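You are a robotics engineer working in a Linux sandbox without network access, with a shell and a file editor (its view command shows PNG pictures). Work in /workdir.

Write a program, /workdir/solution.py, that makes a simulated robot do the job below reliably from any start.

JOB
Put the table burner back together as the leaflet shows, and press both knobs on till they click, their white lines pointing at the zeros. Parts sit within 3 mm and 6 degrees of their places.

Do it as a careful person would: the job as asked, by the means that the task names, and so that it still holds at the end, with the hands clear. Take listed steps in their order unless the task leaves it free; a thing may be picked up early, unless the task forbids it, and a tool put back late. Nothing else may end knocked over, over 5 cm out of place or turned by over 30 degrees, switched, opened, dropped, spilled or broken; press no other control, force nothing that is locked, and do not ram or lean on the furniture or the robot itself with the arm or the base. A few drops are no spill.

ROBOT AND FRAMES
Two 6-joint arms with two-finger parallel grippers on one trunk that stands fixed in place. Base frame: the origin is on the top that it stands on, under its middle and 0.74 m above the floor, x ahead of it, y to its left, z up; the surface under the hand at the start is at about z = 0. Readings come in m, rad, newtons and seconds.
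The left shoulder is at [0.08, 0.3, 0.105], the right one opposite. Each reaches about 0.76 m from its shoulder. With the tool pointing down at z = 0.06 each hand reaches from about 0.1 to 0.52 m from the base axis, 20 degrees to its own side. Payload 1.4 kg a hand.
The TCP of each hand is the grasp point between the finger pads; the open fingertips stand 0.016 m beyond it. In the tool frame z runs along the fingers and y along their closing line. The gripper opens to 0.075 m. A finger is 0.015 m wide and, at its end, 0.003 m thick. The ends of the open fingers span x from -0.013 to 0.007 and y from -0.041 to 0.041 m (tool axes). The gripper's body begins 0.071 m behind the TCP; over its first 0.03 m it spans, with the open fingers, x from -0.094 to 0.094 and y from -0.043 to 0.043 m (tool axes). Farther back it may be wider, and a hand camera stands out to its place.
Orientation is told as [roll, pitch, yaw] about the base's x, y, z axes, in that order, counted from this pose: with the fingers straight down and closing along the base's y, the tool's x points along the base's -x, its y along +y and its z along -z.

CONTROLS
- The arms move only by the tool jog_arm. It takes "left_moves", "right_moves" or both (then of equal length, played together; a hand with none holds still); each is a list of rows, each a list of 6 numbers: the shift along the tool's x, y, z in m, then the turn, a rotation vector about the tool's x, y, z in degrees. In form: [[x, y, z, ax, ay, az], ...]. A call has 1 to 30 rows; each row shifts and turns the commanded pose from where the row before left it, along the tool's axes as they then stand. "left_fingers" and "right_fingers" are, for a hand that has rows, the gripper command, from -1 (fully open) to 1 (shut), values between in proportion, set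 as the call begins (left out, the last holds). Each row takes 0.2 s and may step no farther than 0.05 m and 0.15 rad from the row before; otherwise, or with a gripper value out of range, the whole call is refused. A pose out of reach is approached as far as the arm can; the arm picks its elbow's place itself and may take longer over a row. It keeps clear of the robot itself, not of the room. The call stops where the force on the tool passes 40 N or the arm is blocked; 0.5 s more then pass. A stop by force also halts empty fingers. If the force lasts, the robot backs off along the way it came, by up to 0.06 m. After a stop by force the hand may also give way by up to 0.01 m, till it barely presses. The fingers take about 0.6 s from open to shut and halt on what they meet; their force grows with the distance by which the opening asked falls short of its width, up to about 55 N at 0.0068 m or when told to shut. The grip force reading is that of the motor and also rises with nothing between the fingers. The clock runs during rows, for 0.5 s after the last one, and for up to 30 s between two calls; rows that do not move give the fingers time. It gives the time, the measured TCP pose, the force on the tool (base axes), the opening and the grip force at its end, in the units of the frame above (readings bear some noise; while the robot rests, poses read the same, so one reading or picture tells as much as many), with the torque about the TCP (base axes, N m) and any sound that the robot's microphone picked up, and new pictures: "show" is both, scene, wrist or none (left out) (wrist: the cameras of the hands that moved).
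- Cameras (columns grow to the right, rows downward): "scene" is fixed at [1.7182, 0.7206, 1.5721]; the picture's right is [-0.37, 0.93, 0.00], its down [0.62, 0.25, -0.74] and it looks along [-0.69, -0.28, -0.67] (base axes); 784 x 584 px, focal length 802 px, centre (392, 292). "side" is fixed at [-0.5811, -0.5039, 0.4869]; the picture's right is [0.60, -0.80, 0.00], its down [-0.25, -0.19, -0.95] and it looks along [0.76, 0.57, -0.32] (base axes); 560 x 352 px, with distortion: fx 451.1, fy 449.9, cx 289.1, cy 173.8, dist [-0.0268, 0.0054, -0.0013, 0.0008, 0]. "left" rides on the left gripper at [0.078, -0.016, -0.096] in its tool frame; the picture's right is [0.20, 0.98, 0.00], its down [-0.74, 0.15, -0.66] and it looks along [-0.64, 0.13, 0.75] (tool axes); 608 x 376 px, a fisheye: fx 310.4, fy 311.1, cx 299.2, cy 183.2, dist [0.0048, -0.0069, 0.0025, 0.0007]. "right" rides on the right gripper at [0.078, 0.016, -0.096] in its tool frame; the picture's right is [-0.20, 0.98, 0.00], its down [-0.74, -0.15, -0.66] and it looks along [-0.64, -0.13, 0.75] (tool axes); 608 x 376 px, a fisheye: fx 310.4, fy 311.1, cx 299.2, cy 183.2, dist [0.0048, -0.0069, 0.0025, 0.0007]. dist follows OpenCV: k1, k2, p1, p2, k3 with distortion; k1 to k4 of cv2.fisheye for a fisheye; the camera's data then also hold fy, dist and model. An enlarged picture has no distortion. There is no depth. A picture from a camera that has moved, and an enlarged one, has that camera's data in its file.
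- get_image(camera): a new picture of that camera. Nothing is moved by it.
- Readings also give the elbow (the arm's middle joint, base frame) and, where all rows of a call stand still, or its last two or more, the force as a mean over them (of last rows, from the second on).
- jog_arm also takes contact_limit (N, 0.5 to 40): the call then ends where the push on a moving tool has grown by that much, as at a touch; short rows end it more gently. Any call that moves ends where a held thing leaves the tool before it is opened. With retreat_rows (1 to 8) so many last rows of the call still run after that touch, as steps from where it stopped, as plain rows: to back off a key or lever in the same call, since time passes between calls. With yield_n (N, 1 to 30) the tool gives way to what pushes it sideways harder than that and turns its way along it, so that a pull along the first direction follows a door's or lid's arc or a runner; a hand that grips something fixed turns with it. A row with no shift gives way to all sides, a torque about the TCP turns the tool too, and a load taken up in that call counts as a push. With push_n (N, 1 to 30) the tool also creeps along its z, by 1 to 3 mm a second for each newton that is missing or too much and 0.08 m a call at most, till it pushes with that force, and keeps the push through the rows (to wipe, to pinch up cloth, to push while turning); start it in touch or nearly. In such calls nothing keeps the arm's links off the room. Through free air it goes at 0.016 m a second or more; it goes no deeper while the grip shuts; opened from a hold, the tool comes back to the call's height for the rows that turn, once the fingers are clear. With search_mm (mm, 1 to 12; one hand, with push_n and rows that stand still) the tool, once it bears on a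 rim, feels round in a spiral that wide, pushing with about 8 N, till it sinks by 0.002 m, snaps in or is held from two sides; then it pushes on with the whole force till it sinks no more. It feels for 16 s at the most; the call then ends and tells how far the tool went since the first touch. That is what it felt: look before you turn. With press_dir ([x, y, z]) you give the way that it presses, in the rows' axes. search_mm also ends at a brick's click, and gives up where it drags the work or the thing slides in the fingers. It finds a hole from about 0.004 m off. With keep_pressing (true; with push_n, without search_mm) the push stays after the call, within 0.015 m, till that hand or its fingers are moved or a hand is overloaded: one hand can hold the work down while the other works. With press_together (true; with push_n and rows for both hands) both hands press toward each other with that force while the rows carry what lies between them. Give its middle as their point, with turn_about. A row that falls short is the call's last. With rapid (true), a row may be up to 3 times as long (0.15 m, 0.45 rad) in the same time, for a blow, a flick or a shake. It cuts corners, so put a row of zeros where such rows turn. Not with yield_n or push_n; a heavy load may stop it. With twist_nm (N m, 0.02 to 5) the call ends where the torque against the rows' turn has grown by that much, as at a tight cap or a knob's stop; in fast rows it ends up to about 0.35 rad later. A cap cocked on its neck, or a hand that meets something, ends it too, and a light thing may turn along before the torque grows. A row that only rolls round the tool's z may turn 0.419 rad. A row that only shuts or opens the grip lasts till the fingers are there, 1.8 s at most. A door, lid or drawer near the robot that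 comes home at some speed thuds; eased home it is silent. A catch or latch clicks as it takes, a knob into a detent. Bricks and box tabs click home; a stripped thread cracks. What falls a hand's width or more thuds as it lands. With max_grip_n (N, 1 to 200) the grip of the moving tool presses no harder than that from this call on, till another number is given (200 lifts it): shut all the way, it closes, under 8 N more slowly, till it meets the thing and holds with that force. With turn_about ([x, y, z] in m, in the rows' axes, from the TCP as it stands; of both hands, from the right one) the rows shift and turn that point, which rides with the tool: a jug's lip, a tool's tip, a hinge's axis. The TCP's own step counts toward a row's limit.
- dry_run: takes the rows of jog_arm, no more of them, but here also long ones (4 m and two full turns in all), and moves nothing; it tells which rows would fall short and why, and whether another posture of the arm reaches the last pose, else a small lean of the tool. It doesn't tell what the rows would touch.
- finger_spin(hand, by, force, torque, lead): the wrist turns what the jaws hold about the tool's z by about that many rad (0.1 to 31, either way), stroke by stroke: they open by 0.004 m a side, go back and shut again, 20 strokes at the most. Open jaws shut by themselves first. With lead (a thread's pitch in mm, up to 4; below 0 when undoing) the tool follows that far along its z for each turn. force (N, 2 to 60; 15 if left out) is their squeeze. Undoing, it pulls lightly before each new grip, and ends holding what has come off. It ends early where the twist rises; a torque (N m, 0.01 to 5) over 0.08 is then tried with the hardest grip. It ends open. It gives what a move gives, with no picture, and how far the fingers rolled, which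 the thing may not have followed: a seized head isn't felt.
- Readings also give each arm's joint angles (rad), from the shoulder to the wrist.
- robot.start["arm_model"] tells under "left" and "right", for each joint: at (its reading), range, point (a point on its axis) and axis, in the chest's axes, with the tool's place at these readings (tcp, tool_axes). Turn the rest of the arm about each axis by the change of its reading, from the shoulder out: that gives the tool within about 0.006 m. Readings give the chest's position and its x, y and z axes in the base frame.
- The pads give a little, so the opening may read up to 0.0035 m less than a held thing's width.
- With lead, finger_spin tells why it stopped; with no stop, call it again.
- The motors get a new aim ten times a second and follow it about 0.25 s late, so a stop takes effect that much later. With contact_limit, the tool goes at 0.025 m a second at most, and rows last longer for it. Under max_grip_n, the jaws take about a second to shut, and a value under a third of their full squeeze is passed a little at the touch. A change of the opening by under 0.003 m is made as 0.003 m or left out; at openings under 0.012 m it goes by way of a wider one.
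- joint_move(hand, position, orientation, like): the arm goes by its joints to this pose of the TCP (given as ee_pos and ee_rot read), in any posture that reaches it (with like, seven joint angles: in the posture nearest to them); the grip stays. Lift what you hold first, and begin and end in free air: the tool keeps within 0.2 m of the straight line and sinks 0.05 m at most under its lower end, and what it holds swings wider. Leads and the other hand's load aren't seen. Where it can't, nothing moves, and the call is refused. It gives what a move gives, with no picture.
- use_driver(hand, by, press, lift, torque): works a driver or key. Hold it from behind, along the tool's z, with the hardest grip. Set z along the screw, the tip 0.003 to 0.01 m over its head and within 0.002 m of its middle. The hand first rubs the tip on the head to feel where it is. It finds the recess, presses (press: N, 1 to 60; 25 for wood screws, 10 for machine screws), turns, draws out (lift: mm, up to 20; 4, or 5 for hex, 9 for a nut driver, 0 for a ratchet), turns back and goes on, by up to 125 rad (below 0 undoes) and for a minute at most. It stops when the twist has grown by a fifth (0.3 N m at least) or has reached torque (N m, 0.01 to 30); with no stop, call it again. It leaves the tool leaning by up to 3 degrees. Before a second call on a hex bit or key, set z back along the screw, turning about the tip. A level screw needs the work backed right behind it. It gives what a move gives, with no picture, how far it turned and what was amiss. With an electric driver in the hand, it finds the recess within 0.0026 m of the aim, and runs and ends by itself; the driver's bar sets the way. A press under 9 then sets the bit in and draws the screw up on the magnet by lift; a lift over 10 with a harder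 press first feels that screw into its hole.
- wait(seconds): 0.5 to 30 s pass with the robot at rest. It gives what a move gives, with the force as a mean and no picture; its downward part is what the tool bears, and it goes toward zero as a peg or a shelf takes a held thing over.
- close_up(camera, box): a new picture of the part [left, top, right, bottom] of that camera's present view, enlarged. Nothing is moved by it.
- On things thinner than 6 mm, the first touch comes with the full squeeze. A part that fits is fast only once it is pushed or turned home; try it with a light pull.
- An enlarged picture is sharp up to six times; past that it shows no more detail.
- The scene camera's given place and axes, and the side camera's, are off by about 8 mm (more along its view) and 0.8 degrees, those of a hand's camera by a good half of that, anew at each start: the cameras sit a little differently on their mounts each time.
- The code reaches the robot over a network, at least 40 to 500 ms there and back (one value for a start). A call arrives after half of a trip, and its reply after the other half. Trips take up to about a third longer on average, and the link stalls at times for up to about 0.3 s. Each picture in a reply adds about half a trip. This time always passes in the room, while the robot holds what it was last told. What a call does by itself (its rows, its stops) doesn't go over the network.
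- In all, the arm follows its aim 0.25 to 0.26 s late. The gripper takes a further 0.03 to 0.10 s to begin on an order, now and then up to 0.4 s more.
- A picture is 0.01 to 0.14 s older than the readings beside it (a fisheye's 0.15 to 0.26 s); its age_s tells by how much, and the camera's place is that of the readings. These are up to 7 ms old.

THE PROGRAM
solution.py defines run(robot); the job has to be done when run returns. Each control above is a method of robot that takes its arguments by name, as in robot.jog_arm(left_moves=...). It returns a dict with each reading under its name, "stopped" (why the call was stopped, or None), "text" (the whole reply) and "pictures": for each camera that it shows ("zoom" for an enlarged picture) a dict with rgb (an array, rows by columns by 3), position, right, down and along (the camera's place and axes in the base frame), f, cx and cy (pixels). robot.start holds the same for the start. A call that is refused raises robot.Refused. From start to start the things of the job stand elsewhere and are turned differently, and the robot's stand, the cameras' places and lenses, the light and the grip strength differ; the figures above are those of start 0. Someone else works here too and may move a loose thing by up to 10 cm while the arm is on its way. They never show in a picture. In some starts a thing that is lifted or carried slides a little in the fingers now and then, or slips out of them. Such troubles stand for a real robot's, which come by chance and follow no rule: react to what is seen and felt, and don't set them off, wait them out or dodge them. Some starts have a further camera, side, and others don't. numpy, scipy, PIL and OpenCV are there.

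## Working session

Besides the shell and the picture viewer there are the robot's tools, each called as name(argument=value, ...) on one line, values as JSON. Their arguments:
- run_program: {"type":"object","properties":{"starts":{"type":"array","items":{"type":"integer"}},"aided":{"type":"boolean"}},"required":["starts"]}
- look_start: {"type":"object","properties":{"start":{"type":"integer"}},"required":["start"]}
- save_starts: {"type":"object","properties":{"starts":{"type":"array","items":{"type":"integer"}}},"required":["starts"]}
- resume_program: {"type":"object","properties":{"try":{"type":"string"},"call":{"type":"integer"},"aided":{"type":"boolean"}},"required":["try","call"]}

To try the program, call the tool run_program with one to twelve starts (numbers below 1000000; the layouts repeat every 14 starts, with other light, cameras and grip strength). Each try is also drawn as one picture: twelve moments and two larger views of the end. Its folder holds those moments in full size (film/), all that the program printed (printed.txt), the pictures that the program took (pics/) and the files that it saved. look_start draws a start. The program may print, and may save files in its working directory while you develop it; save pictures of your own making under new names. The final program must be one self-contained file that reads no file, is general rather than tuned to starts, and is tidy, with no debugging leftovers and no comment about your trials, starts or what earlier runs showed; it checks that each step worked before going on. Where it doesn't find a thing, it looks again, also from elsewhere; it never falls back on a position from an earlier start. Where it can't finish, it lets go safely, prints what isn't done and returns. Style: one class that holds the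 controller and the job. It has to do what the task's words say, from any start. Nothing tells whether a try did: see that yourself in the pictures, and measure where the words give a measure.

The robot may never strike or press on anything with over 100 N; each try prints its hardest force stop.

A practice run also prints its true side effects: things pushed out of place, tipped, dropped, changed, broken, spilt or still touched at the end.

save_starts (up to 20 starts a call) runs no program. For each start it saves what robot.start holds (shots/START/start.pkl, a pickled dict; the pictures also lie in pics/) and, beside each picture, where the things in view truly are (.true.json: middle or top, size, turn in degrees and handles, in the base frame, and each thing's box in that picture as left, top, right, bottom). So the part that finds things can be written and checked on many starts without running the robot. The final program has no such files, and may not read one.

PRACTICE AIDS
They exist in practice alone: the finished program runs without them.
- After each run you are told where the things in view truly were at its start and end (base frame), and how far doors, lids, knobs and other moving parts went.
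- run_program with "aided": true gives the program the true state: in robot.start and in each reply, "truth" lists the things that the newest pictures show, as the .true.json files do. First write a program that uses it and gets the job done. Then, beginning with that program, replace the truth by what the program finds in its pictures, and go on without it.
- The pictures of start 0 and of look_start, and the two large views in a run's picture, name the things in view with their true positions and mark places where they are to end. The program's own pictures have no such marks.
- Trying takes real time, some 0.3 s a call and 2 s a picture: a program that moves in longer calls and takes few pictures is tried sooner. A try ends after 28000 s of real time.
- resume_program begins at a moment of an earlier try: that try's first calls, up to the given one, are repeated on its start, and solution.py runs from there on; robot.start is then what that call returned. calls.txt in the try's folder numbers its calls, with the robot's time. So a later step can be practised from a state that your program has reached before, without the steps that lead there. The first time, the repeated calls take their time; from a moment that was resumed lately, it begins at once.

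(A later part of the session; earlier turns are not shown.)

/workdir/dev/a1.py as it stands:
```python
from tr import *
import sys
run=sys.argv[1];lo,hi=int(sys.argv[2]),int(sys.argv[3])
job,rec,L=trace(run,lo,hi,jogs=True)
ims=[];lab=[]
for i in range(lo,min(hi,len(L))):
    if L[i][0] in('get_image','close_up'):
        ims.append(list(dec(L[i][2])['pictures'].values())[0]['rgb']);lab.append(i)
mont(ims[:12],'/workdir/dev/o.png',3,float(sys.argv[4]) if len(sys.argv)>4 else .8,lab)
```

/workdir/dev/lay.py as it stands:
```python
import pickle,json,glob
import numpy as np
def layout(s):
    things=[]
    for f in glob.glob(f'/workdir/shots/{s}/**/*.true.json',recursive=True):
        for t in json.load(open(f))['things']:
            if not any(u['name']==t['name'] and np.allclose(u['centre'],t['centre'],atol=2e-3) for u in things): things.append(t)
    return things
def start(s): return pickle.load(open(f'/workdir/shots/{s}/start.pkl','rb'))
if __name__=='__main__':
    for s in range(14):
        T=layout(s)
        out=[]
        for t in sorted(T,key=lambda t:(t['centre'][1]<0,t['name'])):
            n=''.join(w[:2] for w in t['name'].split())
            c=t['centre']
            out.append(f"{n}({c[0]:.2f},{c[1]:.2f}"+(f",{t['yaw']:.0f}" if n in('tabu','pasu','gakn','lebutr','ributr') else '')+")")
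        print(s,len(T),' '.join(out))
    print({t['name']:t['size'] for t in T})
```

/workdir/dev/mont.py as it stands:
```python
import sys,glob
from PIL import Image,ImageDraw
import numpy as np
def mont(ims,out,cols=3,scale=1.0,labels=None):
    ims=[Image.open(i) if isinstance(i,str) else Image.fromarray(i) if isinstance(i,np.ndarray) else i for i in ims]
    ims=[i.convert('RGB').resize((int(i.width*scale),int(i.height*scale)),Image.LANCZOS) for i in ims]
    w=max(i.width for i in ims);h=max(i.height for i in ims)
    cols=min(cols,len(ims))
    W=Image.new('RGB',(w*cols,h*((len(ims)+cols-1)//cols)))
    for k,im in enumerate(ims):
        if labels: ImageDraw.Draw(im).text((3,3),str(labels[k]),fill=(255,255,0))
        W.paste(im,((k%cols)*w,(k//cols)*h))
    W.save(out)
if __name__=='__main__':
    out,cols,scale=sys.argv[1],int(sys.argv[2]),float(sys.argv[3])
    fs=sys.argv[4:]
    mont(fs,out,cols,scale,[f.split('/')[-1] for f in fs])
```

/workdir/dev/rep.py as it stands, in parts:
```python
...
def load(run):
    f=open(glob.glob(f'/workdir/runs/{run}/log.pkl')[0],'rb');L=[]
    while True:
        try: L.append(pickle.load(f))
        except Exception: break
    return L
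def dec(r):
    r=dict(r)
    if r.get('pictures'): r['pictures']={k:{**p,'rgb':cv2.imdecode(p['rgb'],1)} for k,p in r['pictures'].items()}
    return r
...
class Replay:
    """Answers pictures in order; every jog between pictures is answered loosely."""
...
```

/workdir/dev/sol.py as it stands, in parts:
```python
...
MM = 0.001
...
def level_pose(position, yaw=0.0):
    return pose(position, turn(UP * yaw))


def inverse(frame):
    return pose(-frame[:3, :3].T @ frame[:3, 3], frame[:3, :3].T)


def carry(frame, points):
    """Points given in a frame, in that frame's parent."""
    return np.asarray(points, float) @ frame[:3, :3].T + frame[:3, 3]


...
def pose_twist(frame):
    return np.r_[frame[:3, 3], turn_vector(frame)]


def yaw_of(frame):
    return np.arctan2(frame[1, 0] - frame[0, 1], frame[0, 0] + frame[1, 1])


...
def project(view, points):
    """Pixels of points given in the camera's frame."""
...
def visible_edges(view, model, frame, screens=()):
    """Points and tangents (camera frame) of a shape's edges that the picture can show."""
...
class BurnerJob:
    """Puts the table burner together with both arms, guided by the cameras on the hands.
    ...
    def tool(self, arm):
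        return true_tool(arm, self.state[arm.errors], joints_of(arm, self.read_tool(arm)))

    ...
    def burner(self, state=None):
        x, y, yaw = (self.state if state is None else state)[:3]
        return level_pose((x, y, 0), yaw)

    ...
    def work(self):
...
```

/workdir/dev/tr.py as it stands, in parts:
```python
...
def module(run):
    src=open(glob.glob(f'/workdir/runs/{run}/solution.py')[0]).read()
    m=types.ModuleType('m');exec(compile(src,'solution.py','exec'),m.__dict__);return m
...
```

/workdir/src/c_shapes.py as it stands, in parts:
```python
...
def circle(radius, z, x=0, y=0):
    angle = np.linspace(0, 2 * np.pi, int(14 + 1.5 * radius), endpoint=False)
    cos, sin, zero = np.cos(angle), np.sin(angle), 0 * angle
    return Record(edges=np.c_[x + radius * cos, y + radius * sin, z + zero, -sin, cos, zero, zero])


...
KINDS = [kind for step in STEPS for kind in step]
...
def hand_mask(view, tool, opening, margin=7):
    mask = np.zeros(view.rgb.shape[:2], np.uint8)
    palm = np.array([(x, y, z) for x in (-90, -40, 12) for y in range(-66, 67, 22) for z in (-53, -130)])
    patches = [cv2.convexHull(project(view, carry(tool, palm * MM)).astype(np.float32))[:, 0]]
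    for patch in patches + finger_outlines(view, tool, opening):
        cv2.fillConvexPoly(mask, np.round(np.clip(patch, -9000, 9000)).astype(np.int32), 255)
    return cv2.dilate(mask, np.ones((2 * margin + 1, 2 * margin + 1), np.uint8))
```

```bash
cd /workdir/dev; python a1.py 010_start13 420 438 .7 | cut -c1-200
```

```text
420     jog 2  [380.9 112.7 113.4] F [3.7, -2.0, 1.1] op 0.0432 0.1  
421     jog 19  [237.2 448.9 155.5] F [0.6, -0.4, 0.1] op 0.0432 0.1  
422     jog 2  [236.4 447.6 155.1] F [0.4, 1.3, -0.2] op 0.0432 0.0  
423     jog 30  [230.8 -249.6 103.4] F [2.4, 0.4, 0.9] op 0.0247 0.0  
424     jog 10  [190.6 -206.6 96.9] F [0.4, 0.3, 1.0] op 0.0247 0.0  
425     jog 3  [188.0 -207.4 84.7] F [0.4, 0.5, 0.9] op 0.0247 0.0  
426   aim 0.60 [0.5 -0.9 1.5] z 9.7
427     jog 3  [185.5 -204.8 62.8] F [0.1, -0.1, 0.0] op 0.0247 0.0  
428 PRINT 428 Setback: the knob isn't where it was seen before.
429     jog 3  [186.6 -204.8 94.5] F [-1.1, 0.4, -0.4] op 0.0247 0.1  
430     jog 13  [356.4 -350.3 169.0] F [-2.4, 0.2, -2.2] op 0.0138 0.0  
431     jog 2  [354.9 -352.6 167.4] F [2.3, -0.9, 1.1] op 0.0138 0.1  
432 PLAN knob right cost 2.6 w10  [ 35 158  32  -1  17  95] [ 69 477  80  17   2   8] t 749.8
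433     jog 13  [192.0 -210.1 97.0] F [0.5, 0.1, 0.3] op 0.0247 0.2  
434     jog 3  [189.0 -210.3 85.9] F [0.1, -1.0, 1.3] op 0.0247 0.0  
435   aim 0.60 [0.5 -0.8 1.4] z 9.0
436     jog 3  [185.9 -204.3 60.2] F [0.7, -0.2, 0.3] op 0.0247 0.2  
437 PRINT 437 Setback: the knob isn't where it was seen before.
438     jog 4  [186.4 -204.7 95.8] F [1.0, -0.3, -1.0] op 0.0247 0.1  
```

View /workdir/dev/o.png

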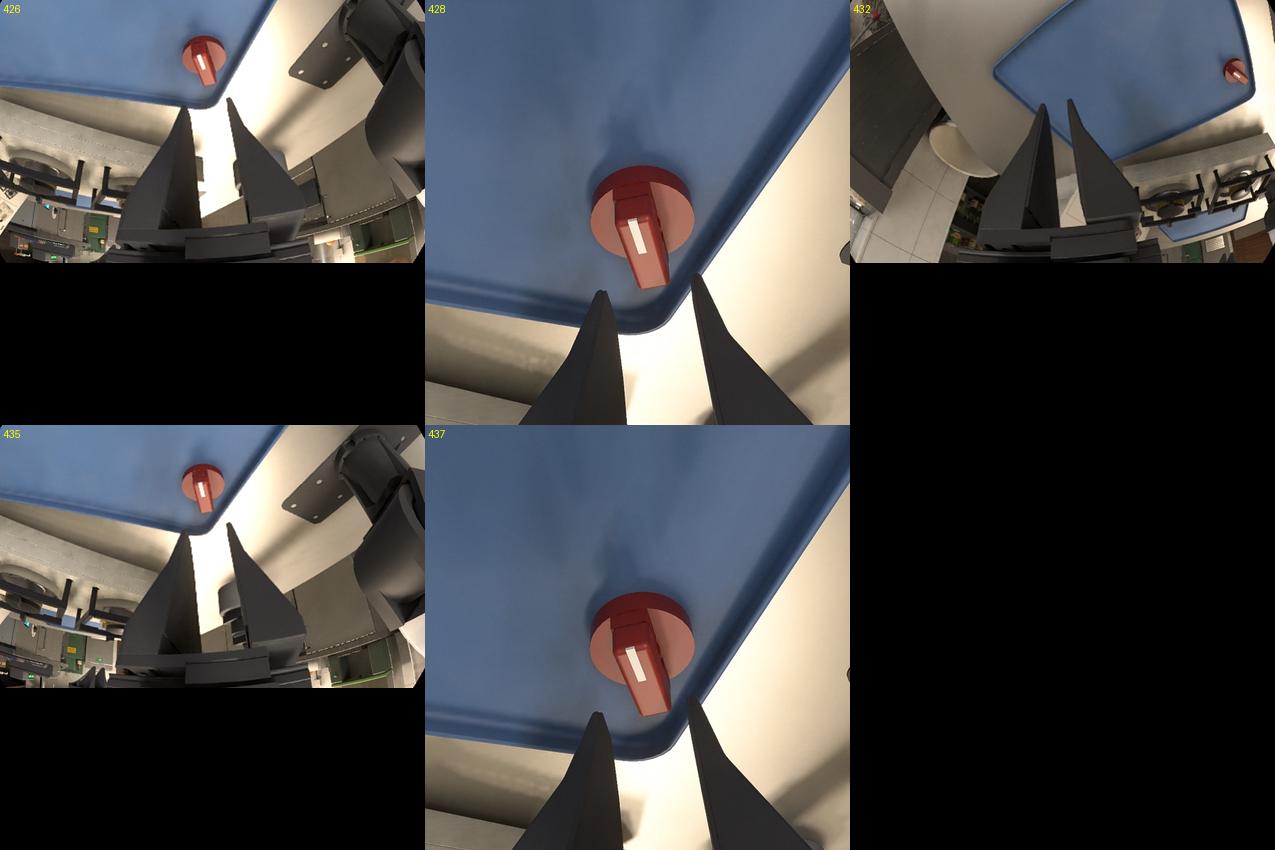

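```bash
cd /workdir/dev; mkdir -p cache; cat > mkcache.py <<'EOF'
"""Replays runs and stores located views (aim, load, inspect, survey) with the truth. usage: mkcache.py RUN..."""
import sys,io,contextlib
from tr import *
import tr
def slim(v):
    d={k:x for k,x in vars(v).items() if k not in('rgb','tone','mask','arm')};d['hand']=v.arm.hand;return d
def make(run):
    m=module(run);L=load(run);R=Replay(L);job=m.BurnerJob(R);out=[]
    olook=job.look
    def look(*a,**k):
        v=olook(*a,**k);v.n=R.n;return v
    job.look=look
    def ctx(): return dict(burner=job.burner(),fitted=[(p.kind.name,p.seat) for p in job.fitted],loose=[(p.kind.name,p.pose) for p in job.loose])
    def hook(name,f):
        o=getattr(job,name)
        def w(*a,**k):
            pre=dict(hold=[x.hold for x in job.arms],load=[x.load and x.load.kind.name for x in job.arms]);r=None
            try:
                r=o(*a,**k);return r
            finally:
                try: out.append({**f(r,pre,*a,**k),**ctx(),'what':name})
                except Exception as e: pass
        setattr(job,name,w)
    hook('aim',lambda r,pre,mv,v,sp:dict(view=slim(v),kind=mv.part.kind.name,pose=mv.part.pose,ok=r is not None))
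    hook('sight_load',lambda r,pre,v:dict(view=slim(v),kind=pre['load'][v.arm.hand=='right'],before=pre['hold'][v.arm.hand=='right'],hold=v.arm.hold))
    hook('inspect',lambda r,pre,v,p:dict(view=slim(v),kind=p.kind.name,seat=p.seat,pose=p.pose))
    hook('survey',lambda r,pre,arm:dict(view=slim(r)))
    m.print=lambda *a:None
    try: job.work()
    except (End,RuntimeError): pass
    for o in out:
        n=o['view']['n'];o['png']=list(L[n][2]['pictures'].values())[0]['rgb'];o['run']=run
        j=n
        while L[j][0]!='jog_arm': j-=1
        o['truth']=L[j][2].get('truth')
    pickle.dump(out,open(f'cache/{run}.pkl','wb'));print(run,len(out))
for run in sys.argv[1:]: make(run)
EOF
export OMP_NUM_THREADS=1 OPENBLAS_NUM_THREADS=1
(python mkcache.py 010_start0 010_start1 010_start3 010_start5 009_start13 > c1.txt 2>&1 &
python mkcache.py 010_start6 010_start7 010_start9 010_start13 009_start2 > c2.txt 2>&1; wait); cat c1.txt c2.txt; python lay.py | tail -1
```

```text
010_start0 116
010_start1 72
010_start3 47
010_start5 90
Traceback (most recent call last):
  File "/workdir/dev/mkcache.py", line 37, in <module>
    for run in sys.argv[1:]: make(run)
                             ~~~~^^^^^
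  File "/workdir/dev/mkcache.py", line 24, in make
    hook('aim',lambda r,pre,mv,v,sp:dict(view=slim(v),kind=mv.part.kind.name,pose=mv.part.pose,ok=r is not None))
    ~~~~^^^^^^^^^^^^^^^^^^^^^^^^^^^^^^^^^^^^^^^^^^^^^^^^^^^^^^^^^^^^^^^^^^^^^^^^^^^^^^^^^^^^^^^^^^^^^^^^^^^^^^^^^
  File "/workdir/dev/mkcache.py", line 15, in hook
    o=getattr(job,name)
AttributeError: 'BurnerJob' object has no attribute 'aim'
010_start6 97
010_start7 84
010_start9 122
010_start13 149
Traceback (most recent call last):
  File "/workdir/dev/mkcache.py", line 37, in <module>
    for run in sys.argv[1:]: make(run)
                             ~~~~^^^^^
  File "/workdir/dev/mkcache.py", line 24, in make
    hook('aim',lambda r,pre,mv,v,sp:dict(view=slim(v),kind=mv.part.kind.name,pose=mv.part.pose,ok=r is not None))
    ~~~~^^^^^^^^^^^^^^^^^^^^^^^^^^^^^^^^^^^^^^^^^^^^^^^^^^^^^^^^^^^^^^^^^^^^^^^^^^^^^^^^^^^^^^^^^^^^^^^^^^^^^^^^^
  File "/workdir/dev/mkcache.py", line 15, in hook
    o=getattr(job,name)
AttributeError: 'BurnerJob' object has no attribute 'aim'
{'table burner': [0.32, 0.21, 0.065], 'drip ring': [0.102, 0.102, 0.013], 'large burner body': [0.054, 0.054, 0.036], 'large flame crown': [0.058, 0.058, 0.016], 'large burner cap': [0.058, 0.058, 0.014], 'pan support': [0.128, 0.128, 0.054], 'small burner body': [0.042, 0.042, 0.036], 'small flame crown': [0.046, 0.046, 0.016], 'small burner cap': [0.046, 0.046, 0.014], 'gas knob': [0.033, 0.034, 0.024], 'right burner tray': [0.265, 0.325, 0.014], 'left burner tray': [0.265, 0.325, 0.014], 'burner leaflet': [0.42, 0.193, 0.265]}
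```

```bash
cd /workdir/dev
cat > db.py <<'EOF'
from rep import *
KIND={k.name:k for k in KINDS}
def items(pat='*'):
    out=[]
    for f in sorted(glob.glob(f'/workdir/dev/cache/{pat}.pkl')): out+=pickle.load(open(f,'rb'))
    return out
def vw(o):
    v=Record(**o['view']);v.rgb=cv2.imdecode(o['png'],1)
    v.tone=np.log(cv2.GaussianBlur(v.rgb.astype(np.float32),(0,0),.7)+20);v.mask=hand_mask(v,v.tool,v.opening);return v
def tag(o): return f"{o['run'].replace('_start','_')}:{o['view']['n']}"
EOF
cat > a4.py <<'EOF'
from db import *
D=items()
for o in D:
    if o['what']=='sight_load' and 'ring' not in o['kind']:
        d=pose_twist(o['hold']@inverse(o['before']))/U
        c=(o['hold']-o['before'])[:3,3]/MM
        if np.abs(c).max()>2.2 or np.abs(d[3:5]).max()>4: print(tag(o),o['kind'],c.round(1),d[3:].round(1))
EOF
python a4.py
```

```text
010_1:155 small burner body [0.3 0.5 2.4] [-0.4  0.8 -0. ]
010_13:208 large flame crown [ 0.   0.3 -2.4] [-0.3 -0.1  0. ]
010_6:372 knob [0.4 0.2 2.3] [-0.6  2.3 -0.1]
010_9:269 large burner cap [-2.7 -0.1  0.5] [0.  0.1 0. ]
010_9:313 pan support [ 1.4 -2.5  8. ] [ 1.9 -0.5 -0.3]
```

```bash
cd /workdir/dev; export OMP_NUM_THREADS=1 OPENBLAS_NUM_THREADS=1; (python tr.py 010_start13 268 345 -j | cut -c1-170 > t13.txt &  python tr.py 010_start9 440 500 -j | cut -c1-230 > t9.txt; wait); cat t13.txt | head -75; echo; cat t9.txt | head -50
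```

```text
268     jog 23  [238.2 448.8 156.8] F [-0.6, -0.7, -1.1] op 0.0671 0.0  
269     jog 2  [235.6 447.7 155.5] F [1.8, 0.2, 0.9] op 0.0671 0.1  
270     jog 19  [252.0 -181.7 95.3] F [0.3, -0.4, 0.4] op 0.0614 0.1  
271     jog 3  [251.8 -179.4 87.3] F [-0.2, -0.3, 0.9] op 0.0614 0.1  
272   aim 0.77 [0.1 -0.1 -0.3] z 3.4
273     jog 4  [251.2 -181.4 48.7] F [-0.5, 0.7, 0.7] op 0.0614 0.1  
274 PRINT 274 Setback: the small burner cap isn't where it was seen before.
275     jog 4  [250.7 -182.1 94.7] F [-0.1, -0.2, -1.7] op 0.0614 0.0  
276     jog 21  [356.2 -350.6 168.0] F [-1.6, 0.5, -1.4] op 0.0143 0.1  
277     jog 2  [355.3 -352.7 168.1] F [0.4, 1.2, -0.3] op 0.0143 0.0  
278 PLAN small burner cap right cost 1.1 w46  [ 16 199  24   0   0 -91] [  67  377   96    0    0 -110] t 475.8
279     jog 26  [252.0 -246.3 96.5] F [-1.3, 0.0, 0.8] op 0.0614 0.0  
280     jog 3  [249.8 -245.2 86.5] F [0.2, -1.2, 0.9] op 0.0614 0.1  
281   aim 0.79 [0.0 -0.1 -0.2] z 3.6
282     jog 4  [251.9 -245.1 48.2] F [0.3, -0.3, 0.9] op 0.0614 0.0  
283   aim 0.81 [0.3 0.0 0.7] z 4.3
284     jog 1  [251.6 -245.2 42.7] F [0.4, 0.4, 1.3] op 0.0614 0.0  
285     jog 4 {'contact_limit': 9} [251.6 -245.3 23.2] F [0.4, 0.3, 0.3] op 0.0614 0.0  
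286     jog 2  [252.0 -244.9 22.1] F [-0.4, -0.5, 0.6] op 0.0445 59.7  
286   picked None opening 0.0445
287     jog 9  [251.5 -244.2 129.2] F [-0.1, -0.4, -1.5] op 0.0445 59.8  
288     jog 14  [206.4 46.7 128.6] F [-1.6, -1.6, -2.7] op 0.0445 60.3  
289     jog 3  [206.1 46.6 122.1] F [2.2, 2.5, 0.9] op 0.0445 60.1  
290   off [-1.9 -0.7 28.0] load 0.78/49 d[0.0 0.1 -1.9 0.5 -0.6 -0.0] burner 0.67/215 d[-1.0 0.6 -0.2]
291     jog 3  [207.6 47.0 104.0] F [0.8, 0.5, -1.4] op 0.0445 59.8  
292     jog 2  [207.6 47.0 103.9] F [0.0, 1.1, -0.7] op 0.0445 59.9  
293     jog 2  [206.7 47.9 104.2] F [0.4, 0.2, -1.5] op 0.0445 59.4  
294   off [0.1 0.6 10.8] load 0.79/46 d[0.3 0.2 -0.4 -0.2 0.2 -0.0] burner 0.68/223 d[0.7 0.1 0.2]
295     jog 1  [207.0 47.1 101.5] F [1.7, 3.3, 0.0] op 0.0445 60.1  
296     jog 1 {'contact_limit': 9} [207.2 47.4 97.0] F [0.5, -0.2, 0.5] op 0.0445 60.1  
297     jog 2 {'contact_limit': 9} [206.6 46.9 96.4] F [-0.7, -1.4, 0.0] op 0.0445 59.9 stopped in row 2 (right hand): the force on the tool changed by as much as was ask
298   off [-0.9 0.5 3.6] load 0.77/45 d[0.2 -0.0 -0.5 -0.0 0.3 0.0] burner 0.70/214 d[-0.3 -0.1 0.4]
299     jog 10 {'push_n': 8, 'press_dir': [-0.017291119997645772, -0.0020581690209388287, 0.9998483790603], 'search_mm': 3} [208.7 46.7 95.9] F [0.8, 1.6, 8.5] op 0.0445 
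300     jog 1  [208.8 46.7 95.8] F [0.3, 1.3, 8.1] op 0.0445 60.1  
301   off [-1.2 1.5 3.4] load 0.71/45 d[0.0 0.0 0.1 -0.2 0.1 -0.0] burner 0.67/206 d[-2.4 1.0 1.2]
302     jog 2  [212.6 45.1 99.8] F [-2.6, -2.3, -0.5] op 0.0445 60.0  
303     jog 2  [209.4 45.5 101.7] F [-0.7, -1.2, -1.5] op 0.0445 60.2  
304     jog 2  [208.0 46.3 103.5] F [0.5, 0.4, 0.0] op 0.0445 60.2  
305   off [1.6 -0.8 9.4] load 0.79/47 d[0.1 -0.1 0.1 0.3 0.0 0.0] burner 0.69/218 d[1.7 -0.6 -0.8]
306     jog 2  [207.4 45.4 102.9] F [1.0, 1.0, -0.7] op 0.0445 60.0  
307     jog 2  [208.4 46.8 104.3] F [-0.8, -1.7, -1.1] op 0.0445 60.2  
308     jog 2  [206.7 46.9 103.8] F [-0.4, -2.0, -1.4] op 0.0445 59.9  
309   off [0.7 -0.4 10.1] load 0.77/45 d[-0.3 -0.0 0.1 0.0 -0.3 -0.0] burner 0.70/222 d[1.5 -0.3 -0.3]
310     jog 1  [207.6 45.9 100.7] F [0.1, -0.5, -0.4] op 0.0445 60.2  
311     jog 1 {'contact_limit': 9} [207.3 46.2 97.2] F [2.0, 3.1, 2.5] op 0.0445 60.4  
312     jog 2 {'contact_limit': 9} [206.0 46.3 96.7] F [-0.9, -2.1, -1.4] op 0.0445 60.3 stopped in row 2 (right hand): the force on the tool changed by as much as was as
313   off [-0.9 -0.3 3.2] load 0.77/47 d[0.1 0.3 0.4 -0.3 -0.1 -0.0] burner 0.69/217 d[0.3 0.2 0.3]
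314     jog 10 {'push_n': 8, 'press_dir': [-0.0053644667607142624, -0.0069324681010990005, 0.9999615809531887], 'search_mm': 3} [209.3 45.0 96.2] F [-1.0, 0.0, 8.1] op 0.
315     jog 1  [209.3 45.0 96.2] F [-1.4, 0.4, 8.6] op 0.0445 60.3  
316   off [-1.6 1.0 3.5] load 0.70/45 d[0.2 -0.2 -0.6 -0.0 0.3 0.0] burner 0.67/209 d[-2.3 0.7 0.8]
316 PRINT 316 Setback: the small burner cap didn't go home.
317     jog 3  [214.6 44.1 122.0] F [0.2, -0.5, -2.3] op 0.0445 59.8  
318     jog 14  [254.8 -246.3 128.2] F [2.2, 0.3, 0.1] op 0.0445 60.1  
319     jog 6  [250.1 -245.8 87.8] F [1.1, 1.3, -1.0] op 0.0445 60.2  
321     jog 5  [252.1 -245.1 36.9] F [0.0, -1.0, -0.1] op 0.0445 60.1  
322     jog 4 {'contact_limit': 9} [250.6 -245.2 22.2] F [-2.7, -0.1, 0.4] op 0.0445 60.4 stopped in row 4 (right hand): the force on the tool changed by as much as was a
323     jog 2 {'contact_limit': 9} [250.0 -245.4 21.9] F [-0.9, 0.7, 0.0] op 0.0445 60.3 stopped in row 2 (right hand): the force on the tool changed by as much as was as
324     jog 2  [250.4 -245.3 21.6] F [-0.6, -0.9, 0.4] op 0.0543 0.0  
325     jog 4  [251.3 -245.7 46.2] F [1.7, 0.0, -0.9] op 0.0543 0.0  
325 PLAN small burner cap right cost 1.1 w46  [ 16 198  24   0   0 -91] [  67  377   96    0    0 -110] t 574.1
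326     jog 5  [249.4 -245.4 96.0] F [0.2, -0.2, -1.2] op 0.0543 0.1  
327     jog 3  [250.4 -244.0 96.2] F [0.3, -0.5, 1.0] op 0.0614 0.0  
328     jog 3  [249.3 -245.2 86.8] F [0.2, -0.6, 1.2] op 0.0614 0.1  
329   aim 0.79 [0.0 -0.2 -0.3] z 3.0
330     jog 4  [249.8 -245.5 48.6] F [0.7, -0.8, 0.3] op 0.0614 0.2  
331   aim 0.81 [0.2 0.1 0.9] z 3.8
332     jog 1  [250.5 -245.7 40.4] F [0.5, 0.9, 2.0] op 0.0614 0.0  
333     jog 4 {'contact_limit': 9} [249.8 -245.6 23.3] F [-0.8, -0.3, 0.5] op 0.0614 0.1  
334     jog 2  [250.0 -245.3 23.2] F [1.0, 0.1, -0.1] op 0.0442 60.2  
334   picked None opening 0.0442
335     jog 9  [251.7 -244.2 129.1] F [-0.8, -0.8, -2.6] op 0.0442 60.1  
336     jog 14  [205.9 44.1 130.1] F [-1.0, -3.0, -2.9] op 0.0442 59.9  
337     jog 3  [208.0 46.8 121.9] F [-1.4, -1.3, -1.5] op 0.0442 60.0  
338   off [0.0 0.3 26.6] load 0.74/48 d[0.2 0.3 -0.5 0.5 -0.3 -0.0] burner 0.69/219 d[-0.2 0.3 -0.0]
339     jog 3  [207.3 46.7 104.4] F [1.4, 0.4, -1.2] op 0.0442 59.9  

440     jog 3  [143.5 119.1 58.7] F [0.0, -0.1, 1.7] op 0.0251 0.0  
441   aim 0.54 [-1.5 -0.2 0.4] z 5.5
442     jog 1  [141.5 117.2 49.7] F [0.8, 2.6, 0.3] op 0.0251 0.1  
443     jog 4 {'contact_limit': 9} [141.6 118.3 33.7] F [0.3, -1.4, 0.5] op 0.0251 0.1  
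444     jog 2  [141.4 118.0 33.5] F [1.2, 0.9, 0.2] op 0.011 55.4  
444   picked None opening 0.011
445     jog 9  [142.1 117.3 137.5] F [0.8, 3.3, 0.7] op 0.011 55.8  
446     jog 12  [353.8 -89.5 137.0] F [-0.9, -1.3, -0.9] op 0.011 56.2  
447     jog 5  [353.0 -92.4 113.0] F [1.7, 0.9, 0.1] op 0.011 56.1  
448   off [-0.1 -1.0 32.1] load 0.68/99 d[-0.8 0.8 1.1 0.2 -0.4 0.5] burner 0.70/120 d[-0.4 0.5 0.4]
449     jog 3  [352.6 -92.1 98.3] F [3.6, 1.9, 0.2] op 0.011 55.9  
450   off [0.0 -0.4 16.8] load 0.67/100 d[-0.1 -0.1 0.0 0.1 0.3 -0.2] burner 0.64/90 d[0.3 -0.0 -0.3]
451     jog 1  [352.0 -91.5 97.4] F [2.7, 0.5, 7.1] op 0.011 56.7  
452     jog 2 {'contact_limit': 9} [351.6 -92.3 97.2] F [-1.9, -0.9, 0.8] op 0.011 55.9 stopped in row 2 (right hand): the force on the tool changed by as much as was asked; the commanded pose now l 
453     jog 10 {'push_n': 30, 'press_dir': [0.10016679698578519, -0.00604875207897498, 0.9949522729155884]} [348.5 -93.1 90.3] F [1.2, -1.9, 26.9] op 0.011 56.2  
454     jog 10 {'push_n': 30, 'press_dir': [0.10327914893058408, -0.010856134324973619, 0.9945931639337225], 'search_mm': 3} [351.7 -94.6 96.6] F [2.1, 1.9, 10.8] op 0.011 56.1  ['the right tool went since the first touch: [0.0003
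455     jog 2  [351.4 -92.7 96.7] F [-1.2, -1.1, 6.3] op 0.011 56.3  
456     jog 2  [351.5 -92.6 97.0] F [-2.2, -0.9, 2.6] op 0.011 55.8  
457     jog 2  [351.7 -92.8 97.3] F [1.3, 0.7, 4.8] op 0.011 55.9  
458   off [-1.0 -1.2 15.9] load 0.68/98 d[-0.2 -0.1 0.0 -0.0 -0.1 0.5] burner 0.63/87 d[-0.2 -0.1 -0.0]
459     jog 2  [353.3 -92.6 97.6] F [-2.3, -0.4, 0.4] op 0.011 56.1  
460     jog 2  [353.6 -91.0 98.1] F [-1.3, -0.2, -0.2] op 0.011 56.1  
461     jog 2  [353.9 -92.2 97.8] F [0.8, 0.1, 2.3] op 0.011 56.4  
462   off [1.1 -0.3 16.6] load 0.68/97 d[-0.1 0.2 -0.1 0.0 0.1 -0.3] burner 0.66/92 d[-0.4 -0.1 0.0]
463     jog 1  [352.6 -91.4 97.2] F [2.8, 0.9, 7.2] op 0.011 56.4  
464     jog 2 {'contact_limit': 9} [352.6 -91.6 97.4] F [1.0, 0.1, 2.7] op 0.011 56.0 stopped in row 2 (right hand): the force on the tool changed by as much as was asked; the commanded pose now l 
465     jog 10 {'push_n': 30, 'press_dir': [0.11242567667398431, -0.016112248433473565, 0.9935294976369927]} [350.0 -92.4 90.0] F [1.2, -2.2, 29.0] op 0.011 56.1  
466     jog 10 {'push_n': 30, 'press_dir': [0.114392255718979, -0.016010207489788857, 0.9933066420233271], 'search_mm': 3} [353.1 -93.8 96.5] F [-0.7, -1.6, 8.8] op 0.011 56.4  ['the right tool went since the first touch: [0.0003,
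466 PRINT 466 Setback: the knob didn't go home.
467     jog 4  [351.7 -95.7 133.8] F [-2.8, -1.8, -1.1] op 0.011 56.3  
468     jog 12  [140.9 114.2 138.0] F [0.7, 3.0, 0.7] op 0.011 56.1  
469     jog 6  [141.7 116.6 98.7] F [-0.7, -1.1, 0.7] op 0.011 56.4  
471     jog 5  [140.7 116.1 49.4] F [0.1, -0.2, -0.3] op 0.011 55.7  
472     jog 5 {'contact_limit': 9} [141.6 117.2 33.8] F [-0.3, -2.0, 0.1] op 0.011 56.2 stopped in row 5 (right hand): the force on the tool changed by as much as was asked; the commanded pose now l 
473     jog 1 {'contact_limit': 9} [141.3 117.1 34.1] F [-0.7, -2.3, 0.4] op 0.011 56.1 stopped in row 1 (right hand): the force on the tool changed by as much as was asked; the commanded pose now l 
474     jog 2  [141.7 118.1 33.1] F [-0.1, 0.8, 1.2] op 0.021 0.1  
475     jog 4  [141.3 116.1 57.1] F [-1.3, -0.6, -1.4] op 0.021 0.1  
475 PLAN knob right cost 1.2 w10  [ 79 427  33   4  -4 -48] [ 35 361  80   4  -4 -45] t 821.4
476     jog 4  [141.3 116.3 97.5] F [-0.7, -3.3, -1.2] op 0.021 0.0  
477     jog 3  [141.9 119.1 96.6] F [-0.2, -2.3, -0.5] op 0.025 0.0  
478     jog 3  [141.6 117.2 85.1] F [0.0, 2.1, 0.2] op 0.025 0.1  
479   aim 0.55 [0.1 0.1 -0.1] z 5.5
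480     jog 3  [141.3 119.5 58.6] F [0.3, 0.9, 0.3] op 0.025 0.2  
481   aim 0.56 [-0.9 0.1 0.6] z 6.1
482     jog 1  [140.6 118.4 50.6] F [0.9, 1.8, -0.5] op 0.025 0.1  
483     jog 4 {'contact_limit': 9} [139.5 118.9 34.5] F [-0.6, 0.4, 0.9] op 0.025 0.1  
484     jog 2  [139.0 119.1 34.1] F [-0.4, -2.8, 0.7] op 0.0109 55.8  
484   picked None opening 0.0109
485     jog 9  [138.6 119.2 136.8] F [1.3, 3.8, 1.4] op 0.0109 56.3  
486     jog 12  [354.5 -92.3 135.4] F [1.9, 2.0, 0.6] op 0.0109 56.0  
```

```bash
cd /workdir/dev; cat > pics.py <<'EOF'
"""montage of logged pictures. usage: pics.py scale cols RUN:n,n,.. RUN:n.."""
from rep import *
import sys
ims=[];lab=[]
for a in sys.argv[3:]:
    run,ns=a.split(':');L=load(run)
    for n in map(int,ns.split(',')):
        ims.append(list(dec(L[n][2])['pictures'].values())[0]['rgb']);lab.append(f'{run}:{n}')
mont(ims,'o.png',int(sys.argv[2]),float(sys.argv[1]),lab)
EOF
cat > tru.py <<'EOF'
"""truth changes of a thing. usage: tru.py RUN name lo hi"""
from rep import *
import sys
L=load(sys.argv[1]);seen=[]
for i in range(int(sys.argv[3]),min(int(sys.argv[4]),len(L))):
    now=[(t['centre'],t['yaw'],t['tilt'],t['foot_top_z']) for t in L[i][2].get('truth',[]) or [] if sys.argv[2] in t['name']]
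    for s in now:
        if s not in seen: print(i,*s)
    if now: seen=(seen+now)[-4:]
EOF
python pics.py .8 3 010_start13:294,298,301 010_start9:450,458,462; python tru.py 010_start13 "small burner cap" 285 345; python tru.py 010_start13 "small flame" 285 345; python tru.py 010_start9 knob 440 500; sed -n 50,70p t9.txt; sed -n 76,90p t13.txt
```

```text
285 [0.253, -0.25, 0.011] -87.0 0 [0.004, 0.018]
286 [0.253, -0.249, 0.011] -87.0 0 [0.004, 0.018]
287 [0.252, -0.249, 0.118] -87.0 0 [0.111, 0.125]
288 [0.212, 0.043, 0.118] -55.0 1 [0.11, 0.125]
289 [0.212, 0.043, 0.111] -55.0 1 [0.103, 0.118]
291 [0.214, 0.043, 0.093] -55.0 0 [0.086, 0.1]
295 [0.214, 0.043, 0.09] -55.0 0 [0.083, 0.097]
296 [0.213, 0.043, 0.086] -55.0 0 [0.079, 0.093]
297 [0.213, 0.043, 0.086] -55.0 1 [0.078, 0.093]
299 [0.213, 0.044, 0.086] -55.0 3 [0.077, 0.094]
302 [0.22, 0.041, 0.088] -55.0 2 [0.08, 0.096]
303 [0.219, 0.04, 0.089] -55.0 2 [0.081, 0.097]
304 [0.216, 0.042, 0.091] -55.0 1 [0.084, 0.098]
306 [0.215, 0.041, 0.091] -55.0 1 [0.084, 0.099]
307 [0.216, 0.043, 0.093] -55.0 1 [0.085, 0.1]
308 [0.215, 0.042, 0.092] -55.0 1 [0.085, 0.1]
310 [0.213, 0.043, 0.089] -55.0 0 [0.082, 0.097]
311 [0.213, 0.043, 0.086] -55.0 0 [0.079, 0.093]
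314 [0.213, 0.043, 0.086] -55.0 3 [0.077, 0.094]
317 [0.221, 0.041, 0.111] -55.0 1 [0.104, 0.118]
318 [0.257, -0.251, 0.118] -87.0 0 [0.11, 0.125]
319 [0.252, -0.251, 0.077] -87.0 0 [0.07, 0.084]
321 [0.254, -0.251, 0.026] -87.0 0 [0.019, 0.033]
322 [0.253, -0.251, 0.011] -87.0 0 [0.004, 0.018]
323 [0.252, -0.251, 0.011] -87.0 0 [0.004, 0.018]
335 [0.254, -0.25, 0.117] -87.0 0 [0.11, 0.124]
336 [0.212, 0.041, 0.118] -55.0 1 [0.11, 0.125]
337 [0.214, 0.043, 0.109] -55.0 1 [0.102, 0.117]
339 [0.214, 0.043, 0.092] -55.0 0 [0.084, 0.099]
340 [0.215, 0.043, 0.093] -55.0 0 [0.086, 0.101]
341 [0.214, 0.042, 0.093] -55.0 0 [0.086, 0.1]
343 [0.214, 0.043, 0.09] -55.0 0 [0.083, 0.097]
344 [0.214, 0.043, 0.084] -55.0 0 [0.077, 0.092]
285 [0.214, 0.042, 0.073] -58.0 0 [0.065, 0.081]
296 [0.214, 0.042, 0.073] -59.0 0 [0.065, 0.081]
297 [0.214, 0.043, 0.073] -59.0 0 [0.065, 0.081]
299 [0.213, 0.043, 0.073] -58.0 0 [0.065, 0.081]
302 [0.215, 0.042, 0.073] -57.0 0 [0.065, 0.081]
311 [0.214, 0.043, 0.073] -55.0 0 [0.065, 0.081]
314 [0.213, 0.043, 0.073] -55.0 0 [0.064, 0.081]
315 [0.213, 0.043, 0.073] -55.0 0 [0.065, 0.081]
317 [0.215, 0.042, 0.073] -55.0 0 [0.065, 0.081]
440 [0.141, 0.124, 0.012] 121.0 0 [0.0, 0.024]
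440 [0.327, -0.24, 0.065] 79.0 0 [0.053, 0.077]
444 [0.14, 0.125, 0.012] 121.0 0 [0.0, 0.024]
445 [0.141, 0.128, 0.116] 121.0 6 [0.102, 0.131]
446 [0.357, -0.086, 0.116] 81.0 0 [0.104, 0.129]
447 [0.355, -0.088, 0.092] 81.0 0 [0.08, 0.104]
449 [0.355, -0.087, 0.077] 81.0 1 [0.065, 0.089]
451 [0.355, -0.087, 0.077] 81.0 0 [0.065, 0.089]
452 [0.354, -0.088, 0.077] 81.0 0 [0.065, 0.089]
453 [0.354, -0.088, 0.077] 81.0 2 [0.064, 0.09]
454 [0.354, -0.088, 0.077] 80.0 2 [0.064, 0.09]
455 [0.354, -0.088, 0.077] 82.0 0 [0.065, 0.089]
456 [0.354, -0.088, 0.077] 81.0 0 [0.065, 0.089]
459 [0.355, -0.087, 0.077] 81.0 0 [0.065, 0.089]
460 [0.356, -0.087, 0.077] 81.0 0 [0.065, 0.09]
461 [0.356, -0.087, 0.077] 81.0 0 [0.065, 0.089]
463 [0.356, -0.087, 0.077] 81.0 1 [0.065, 0.089]
464 [0.356, -0.087, 0.077] 81.0 1 [0.065, 0.09]
465 [0.356, -0.087, 0.077] 81.0 2 [0.064, 0.09]
466 [0.356, -0.088, 0.077] 80.0 2 [0.064, 0.09]
467 [0.354, -0.091, 0.114] 81.0 1 [0.101, 0.126]
468 [0.139, 0.125, 0.117] 122.0 5 [0.103, 0.131]
469 [0.14, 0.125, 0.077] 122.0 0 [0.065, 0.089]
471 [0.139, 0.124, 0.028] 122.0 0 [0.016, 0.04]
472 [0.14, 0.125, 0.013] 122.0 0 [0.001, 0.025]
474 [0.14, 0.125, 0.012] 122.0 0 [0.0, 0.024]
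484 [0.139, 0.126, 0.012] 122.0 0 [0.0, 0.024]
485 [0.139, 0.129, 0.115] 122.0 6 [0.101, 0.129]
486 [0.357, -0.088, 0.114] 80.0 0 [0.102, 0.126]
487 [0.356, -0.086, 0.092] 81.0 0 [0.08, 0.104]
489 [0.355, -0.086, 0.078] 81.0 0 [0.066, 0.09]
490 [0.354, -0.086, 0.077] 82.0 0 [0.065, 0.089]
492 [0.354, -0.086, 0.077] 81.0 1 [0.065, 0.089]
494 [0.354, -0.086, 0.077] 81.0 2 [0.064, 0.09]
495 [0.354, -0.086, 0.077] 80.0 2 [0.064, 0.09]
496 [0.354, -0.086, 0.077] 82.0 1 [0.065, 0.089]
497 [0.354, -0.086, 0.077] 81.0 0 [0.065, 0.089]
486     jog 12  [354.5 -92.3 135.4] F [1.9, 2.0, 0.6] op 0.0109 56.0  
487     jog 5  [353.2 -90.3 113.6] F [1.0, 0.2, 0.9] op 0.0109 56.4  
488   off [0.6 0.4 32.3] load 0.68/99 d[-0.6 0.8 1.5 0.3 -0.3 0.5] burner 0.69/123 d[0.3 0.8 0.3]
489     jog 3  [353.1 -91.5 99.8] F [0.3, 1.3, 0.7] op 0.0109 56.2  
490     jog 2  [352.9 -91.6 98.5] F [0.8, -0.8, 0.8] op 0.0109 56.1  
491   off [-0.6 0.6 16.3] load 0.66/99 d[-0.0 0.1 0.2 -0.1 0.1 -0.1] burner 0.61/87 d[-0.8 -0.3 -0.2]
492     jog 1  [352.5 -91.8 97.8] F [1.7, 0.4, 6.0] op 0.0109 55.7  
493     jog 2 {'contact_limit': 9} [351.9 -91.4 98.0] F [-0.6, -0.5, 2.3] op 0.0109 56.3 stopped in row 2 (right hand): the force on the tool changed by as much as was asked; the commanded pose now l 
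494     jog 10 {'push_n': 30, 'press_dir': [0.1029112697516294, -0.015644298884320836, 0.9945675072465046]} [349.0 -92.1 90.7] F [0.4, -0.3, 28.3] op 0.0109 55.9  
495     jog 10 {'push_n': 30, 'press_dir': [0.10296717461932842, -0.01763711478907769, 0.9945283772385933], 'search_mm': 3} [352.0 -93.5 97.3] F [2.2, 2.9, 11.1] op 0.0109 56.0  ['the right tool went since the first touch: [0.0003
496     jog 2  [352.1 -91.9 97.8] F [1.2, 0.6, 5.4] op 0.0109 56.0  
497     jog 2  [352.5 -92.3 97.7] F [-2.6, 0.7, 3.6] op 0.0109 55.6  
498     jog 2  [352.7 -92.1 98.0] F [-2.0, -0.2, 2.7] op 0.0109 55.9  
499   off [-0.8 0.4 16.0] load 0.68/98 d[-0.0 -0.1 -0.0 0.1 0.2 0.0] burner 0.62/89 d[-0.5 -0.8 -0.0]
500     jog 1  [352.4 -91.9 97.5] F [1.1, 3.1, 9.9] op 0.0109 56.0  
340     jog 2  [208.6 46.2 106.1] F [-0.3, -0.4, -0.7] op 0.0442 59.9  
341     jog 2  [207.7 45.8 105.7] F [-0.4, -1.8, -1.0] op 0.0442 59.4  
342   off [0.4 -0.5 10.7] load 0.76/47 d[0.0 -0.0 -0.2 0.0 -0.0 0.0] burner 0.70/225 d[0.2 -0.1 0.0]
343     jog 1  [207.7 46.2 102.4] F [0.0, 0.8, 0.1] op 0.0442 60.3  
344     jog 1 {'contact_limit': 9} [206.9 46.3 97.4] F [2.7, 3.8, 0.0] op 0.0442 59.5  
345     jog 1 {'contact_limit': 9} [207.1 45.3 96.8] F [-2.7, -1.6, -1.0] op 0.0442 59.4 stopped in row 1 (right hand): the force on the tool changed by as much as was as
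```

View /workdir/dev/o.png

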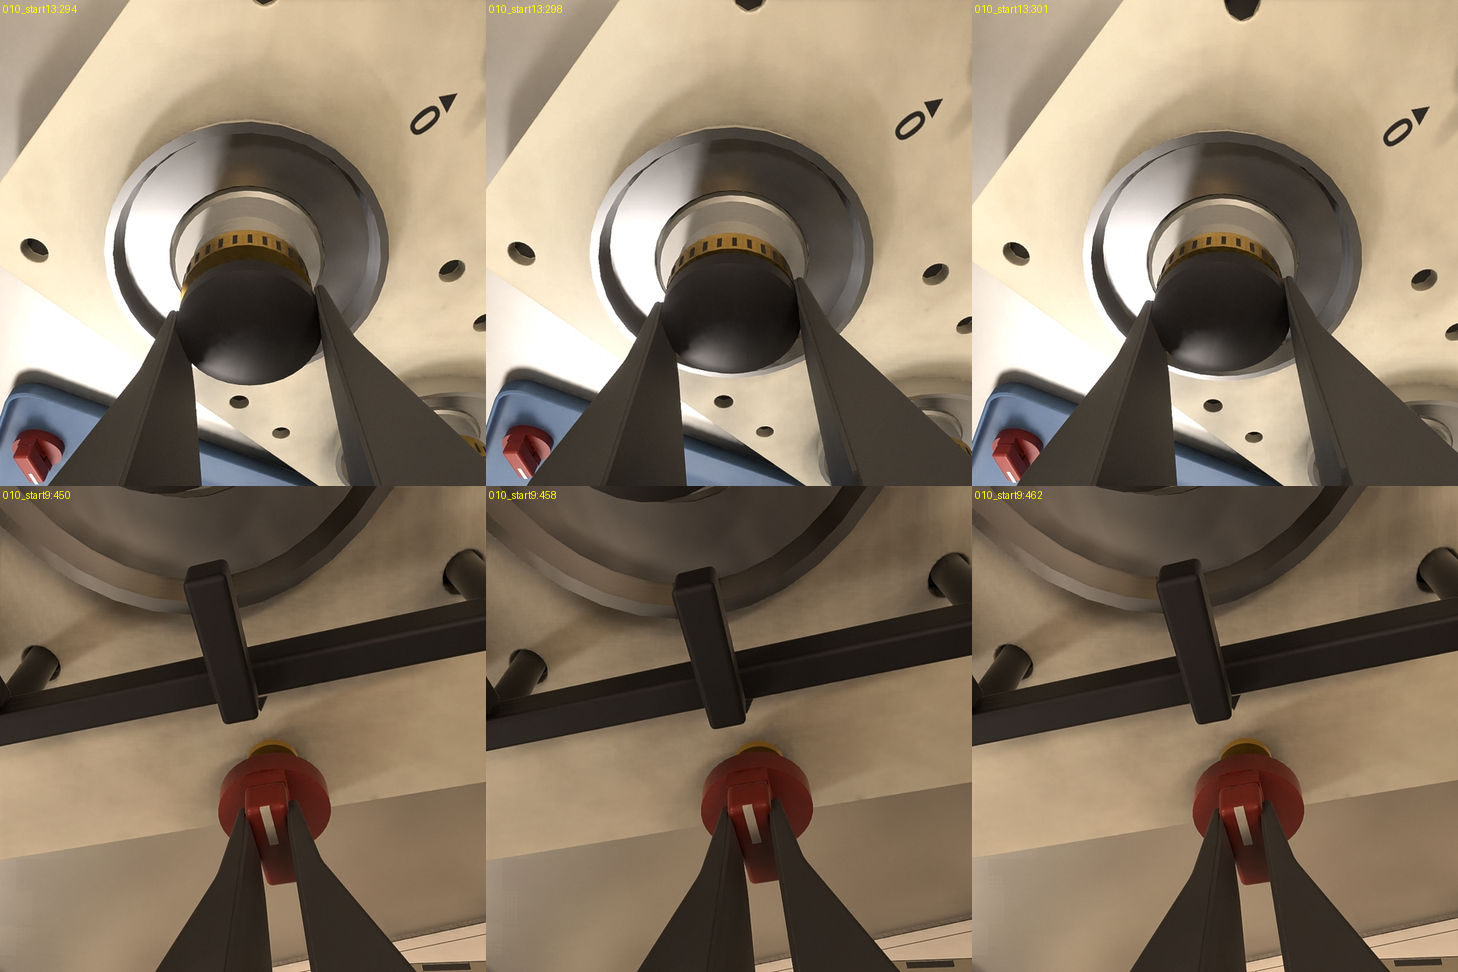

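```bash
cd /workdir/dev; python tru.py 010_start9 knob 500 600; python tru.py 010_start9 "table burner" 0 600; cat > z1.py <<'EOF'
from db import *
import sys
D=items()
def crop(v,model,frame,S=500,over=True):
    p=project(v,carry(frame,model.points));lo=p.min(0)-14;hi=p.max(0)+14;s=S/(hi-lo).max()
    M=np.array([[s,0,-lo[0]*s],[0,s,-lo[1]*s]])
    im=cv2.warpAffine(v.rgb,M,(S,S),flags=cv2.INTER_CUBIC)
    im=(255*(im/255.)**.65).astype(np.uint8)
    if over:
        for u,w in (project(v,visible_edges(v,model,frame)[0])-lo)*s: cv2.circle(im,(int(round(u)),int(round(w))),1,(0,255,0),-1)
    return im
if __name__=='__main__':
    name,what=sys.argv[1:3];sel=[o for o in D if name in o.get('kind','') and o['what']==what and o['view']['fisheye'] is None and o.get('ok',True)]
    sel=sel[::max(1,len(sel)//6)][:6];ims=[]
    for o in sel:
        v=vw(o);k=KIND[o['kind']]
        if what=='inspect':
            P=o['burner']@o['seat'];P=level_pose(P[:3,3],yaw_of(o['pose']));f=inverse(v.camera)@P
        elif what=='aim': f=inverse(v.camera)@o['pose']
        else: f=v.tool@o['hold']
        ims.append(crop(v,k.shape,f))
    mont(ims,'o.png',3,1,[tag(o) for o in sel])
EOF
python z1.py knob aim
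```

```text
500 [0.354, -0.086, 0.077] 81.0 1 [0.065, 0.089]
500 [0.327, -0.24, 0.065] 79.0 0 [0.053, 0.077]
501 [0.353, -0.086, 0.077] 81.0 1 [0.065, 0.089]
502 [0.351, -0.086, 0.065] 81.0 1 [0.053, 0.077]
503 [0.351, -0.086, 0.065] 81.0 0 [0.053, 0.077]
0 [0.26, -0.15, 0.033] 81.0 0 [0.0, 0.065]
```

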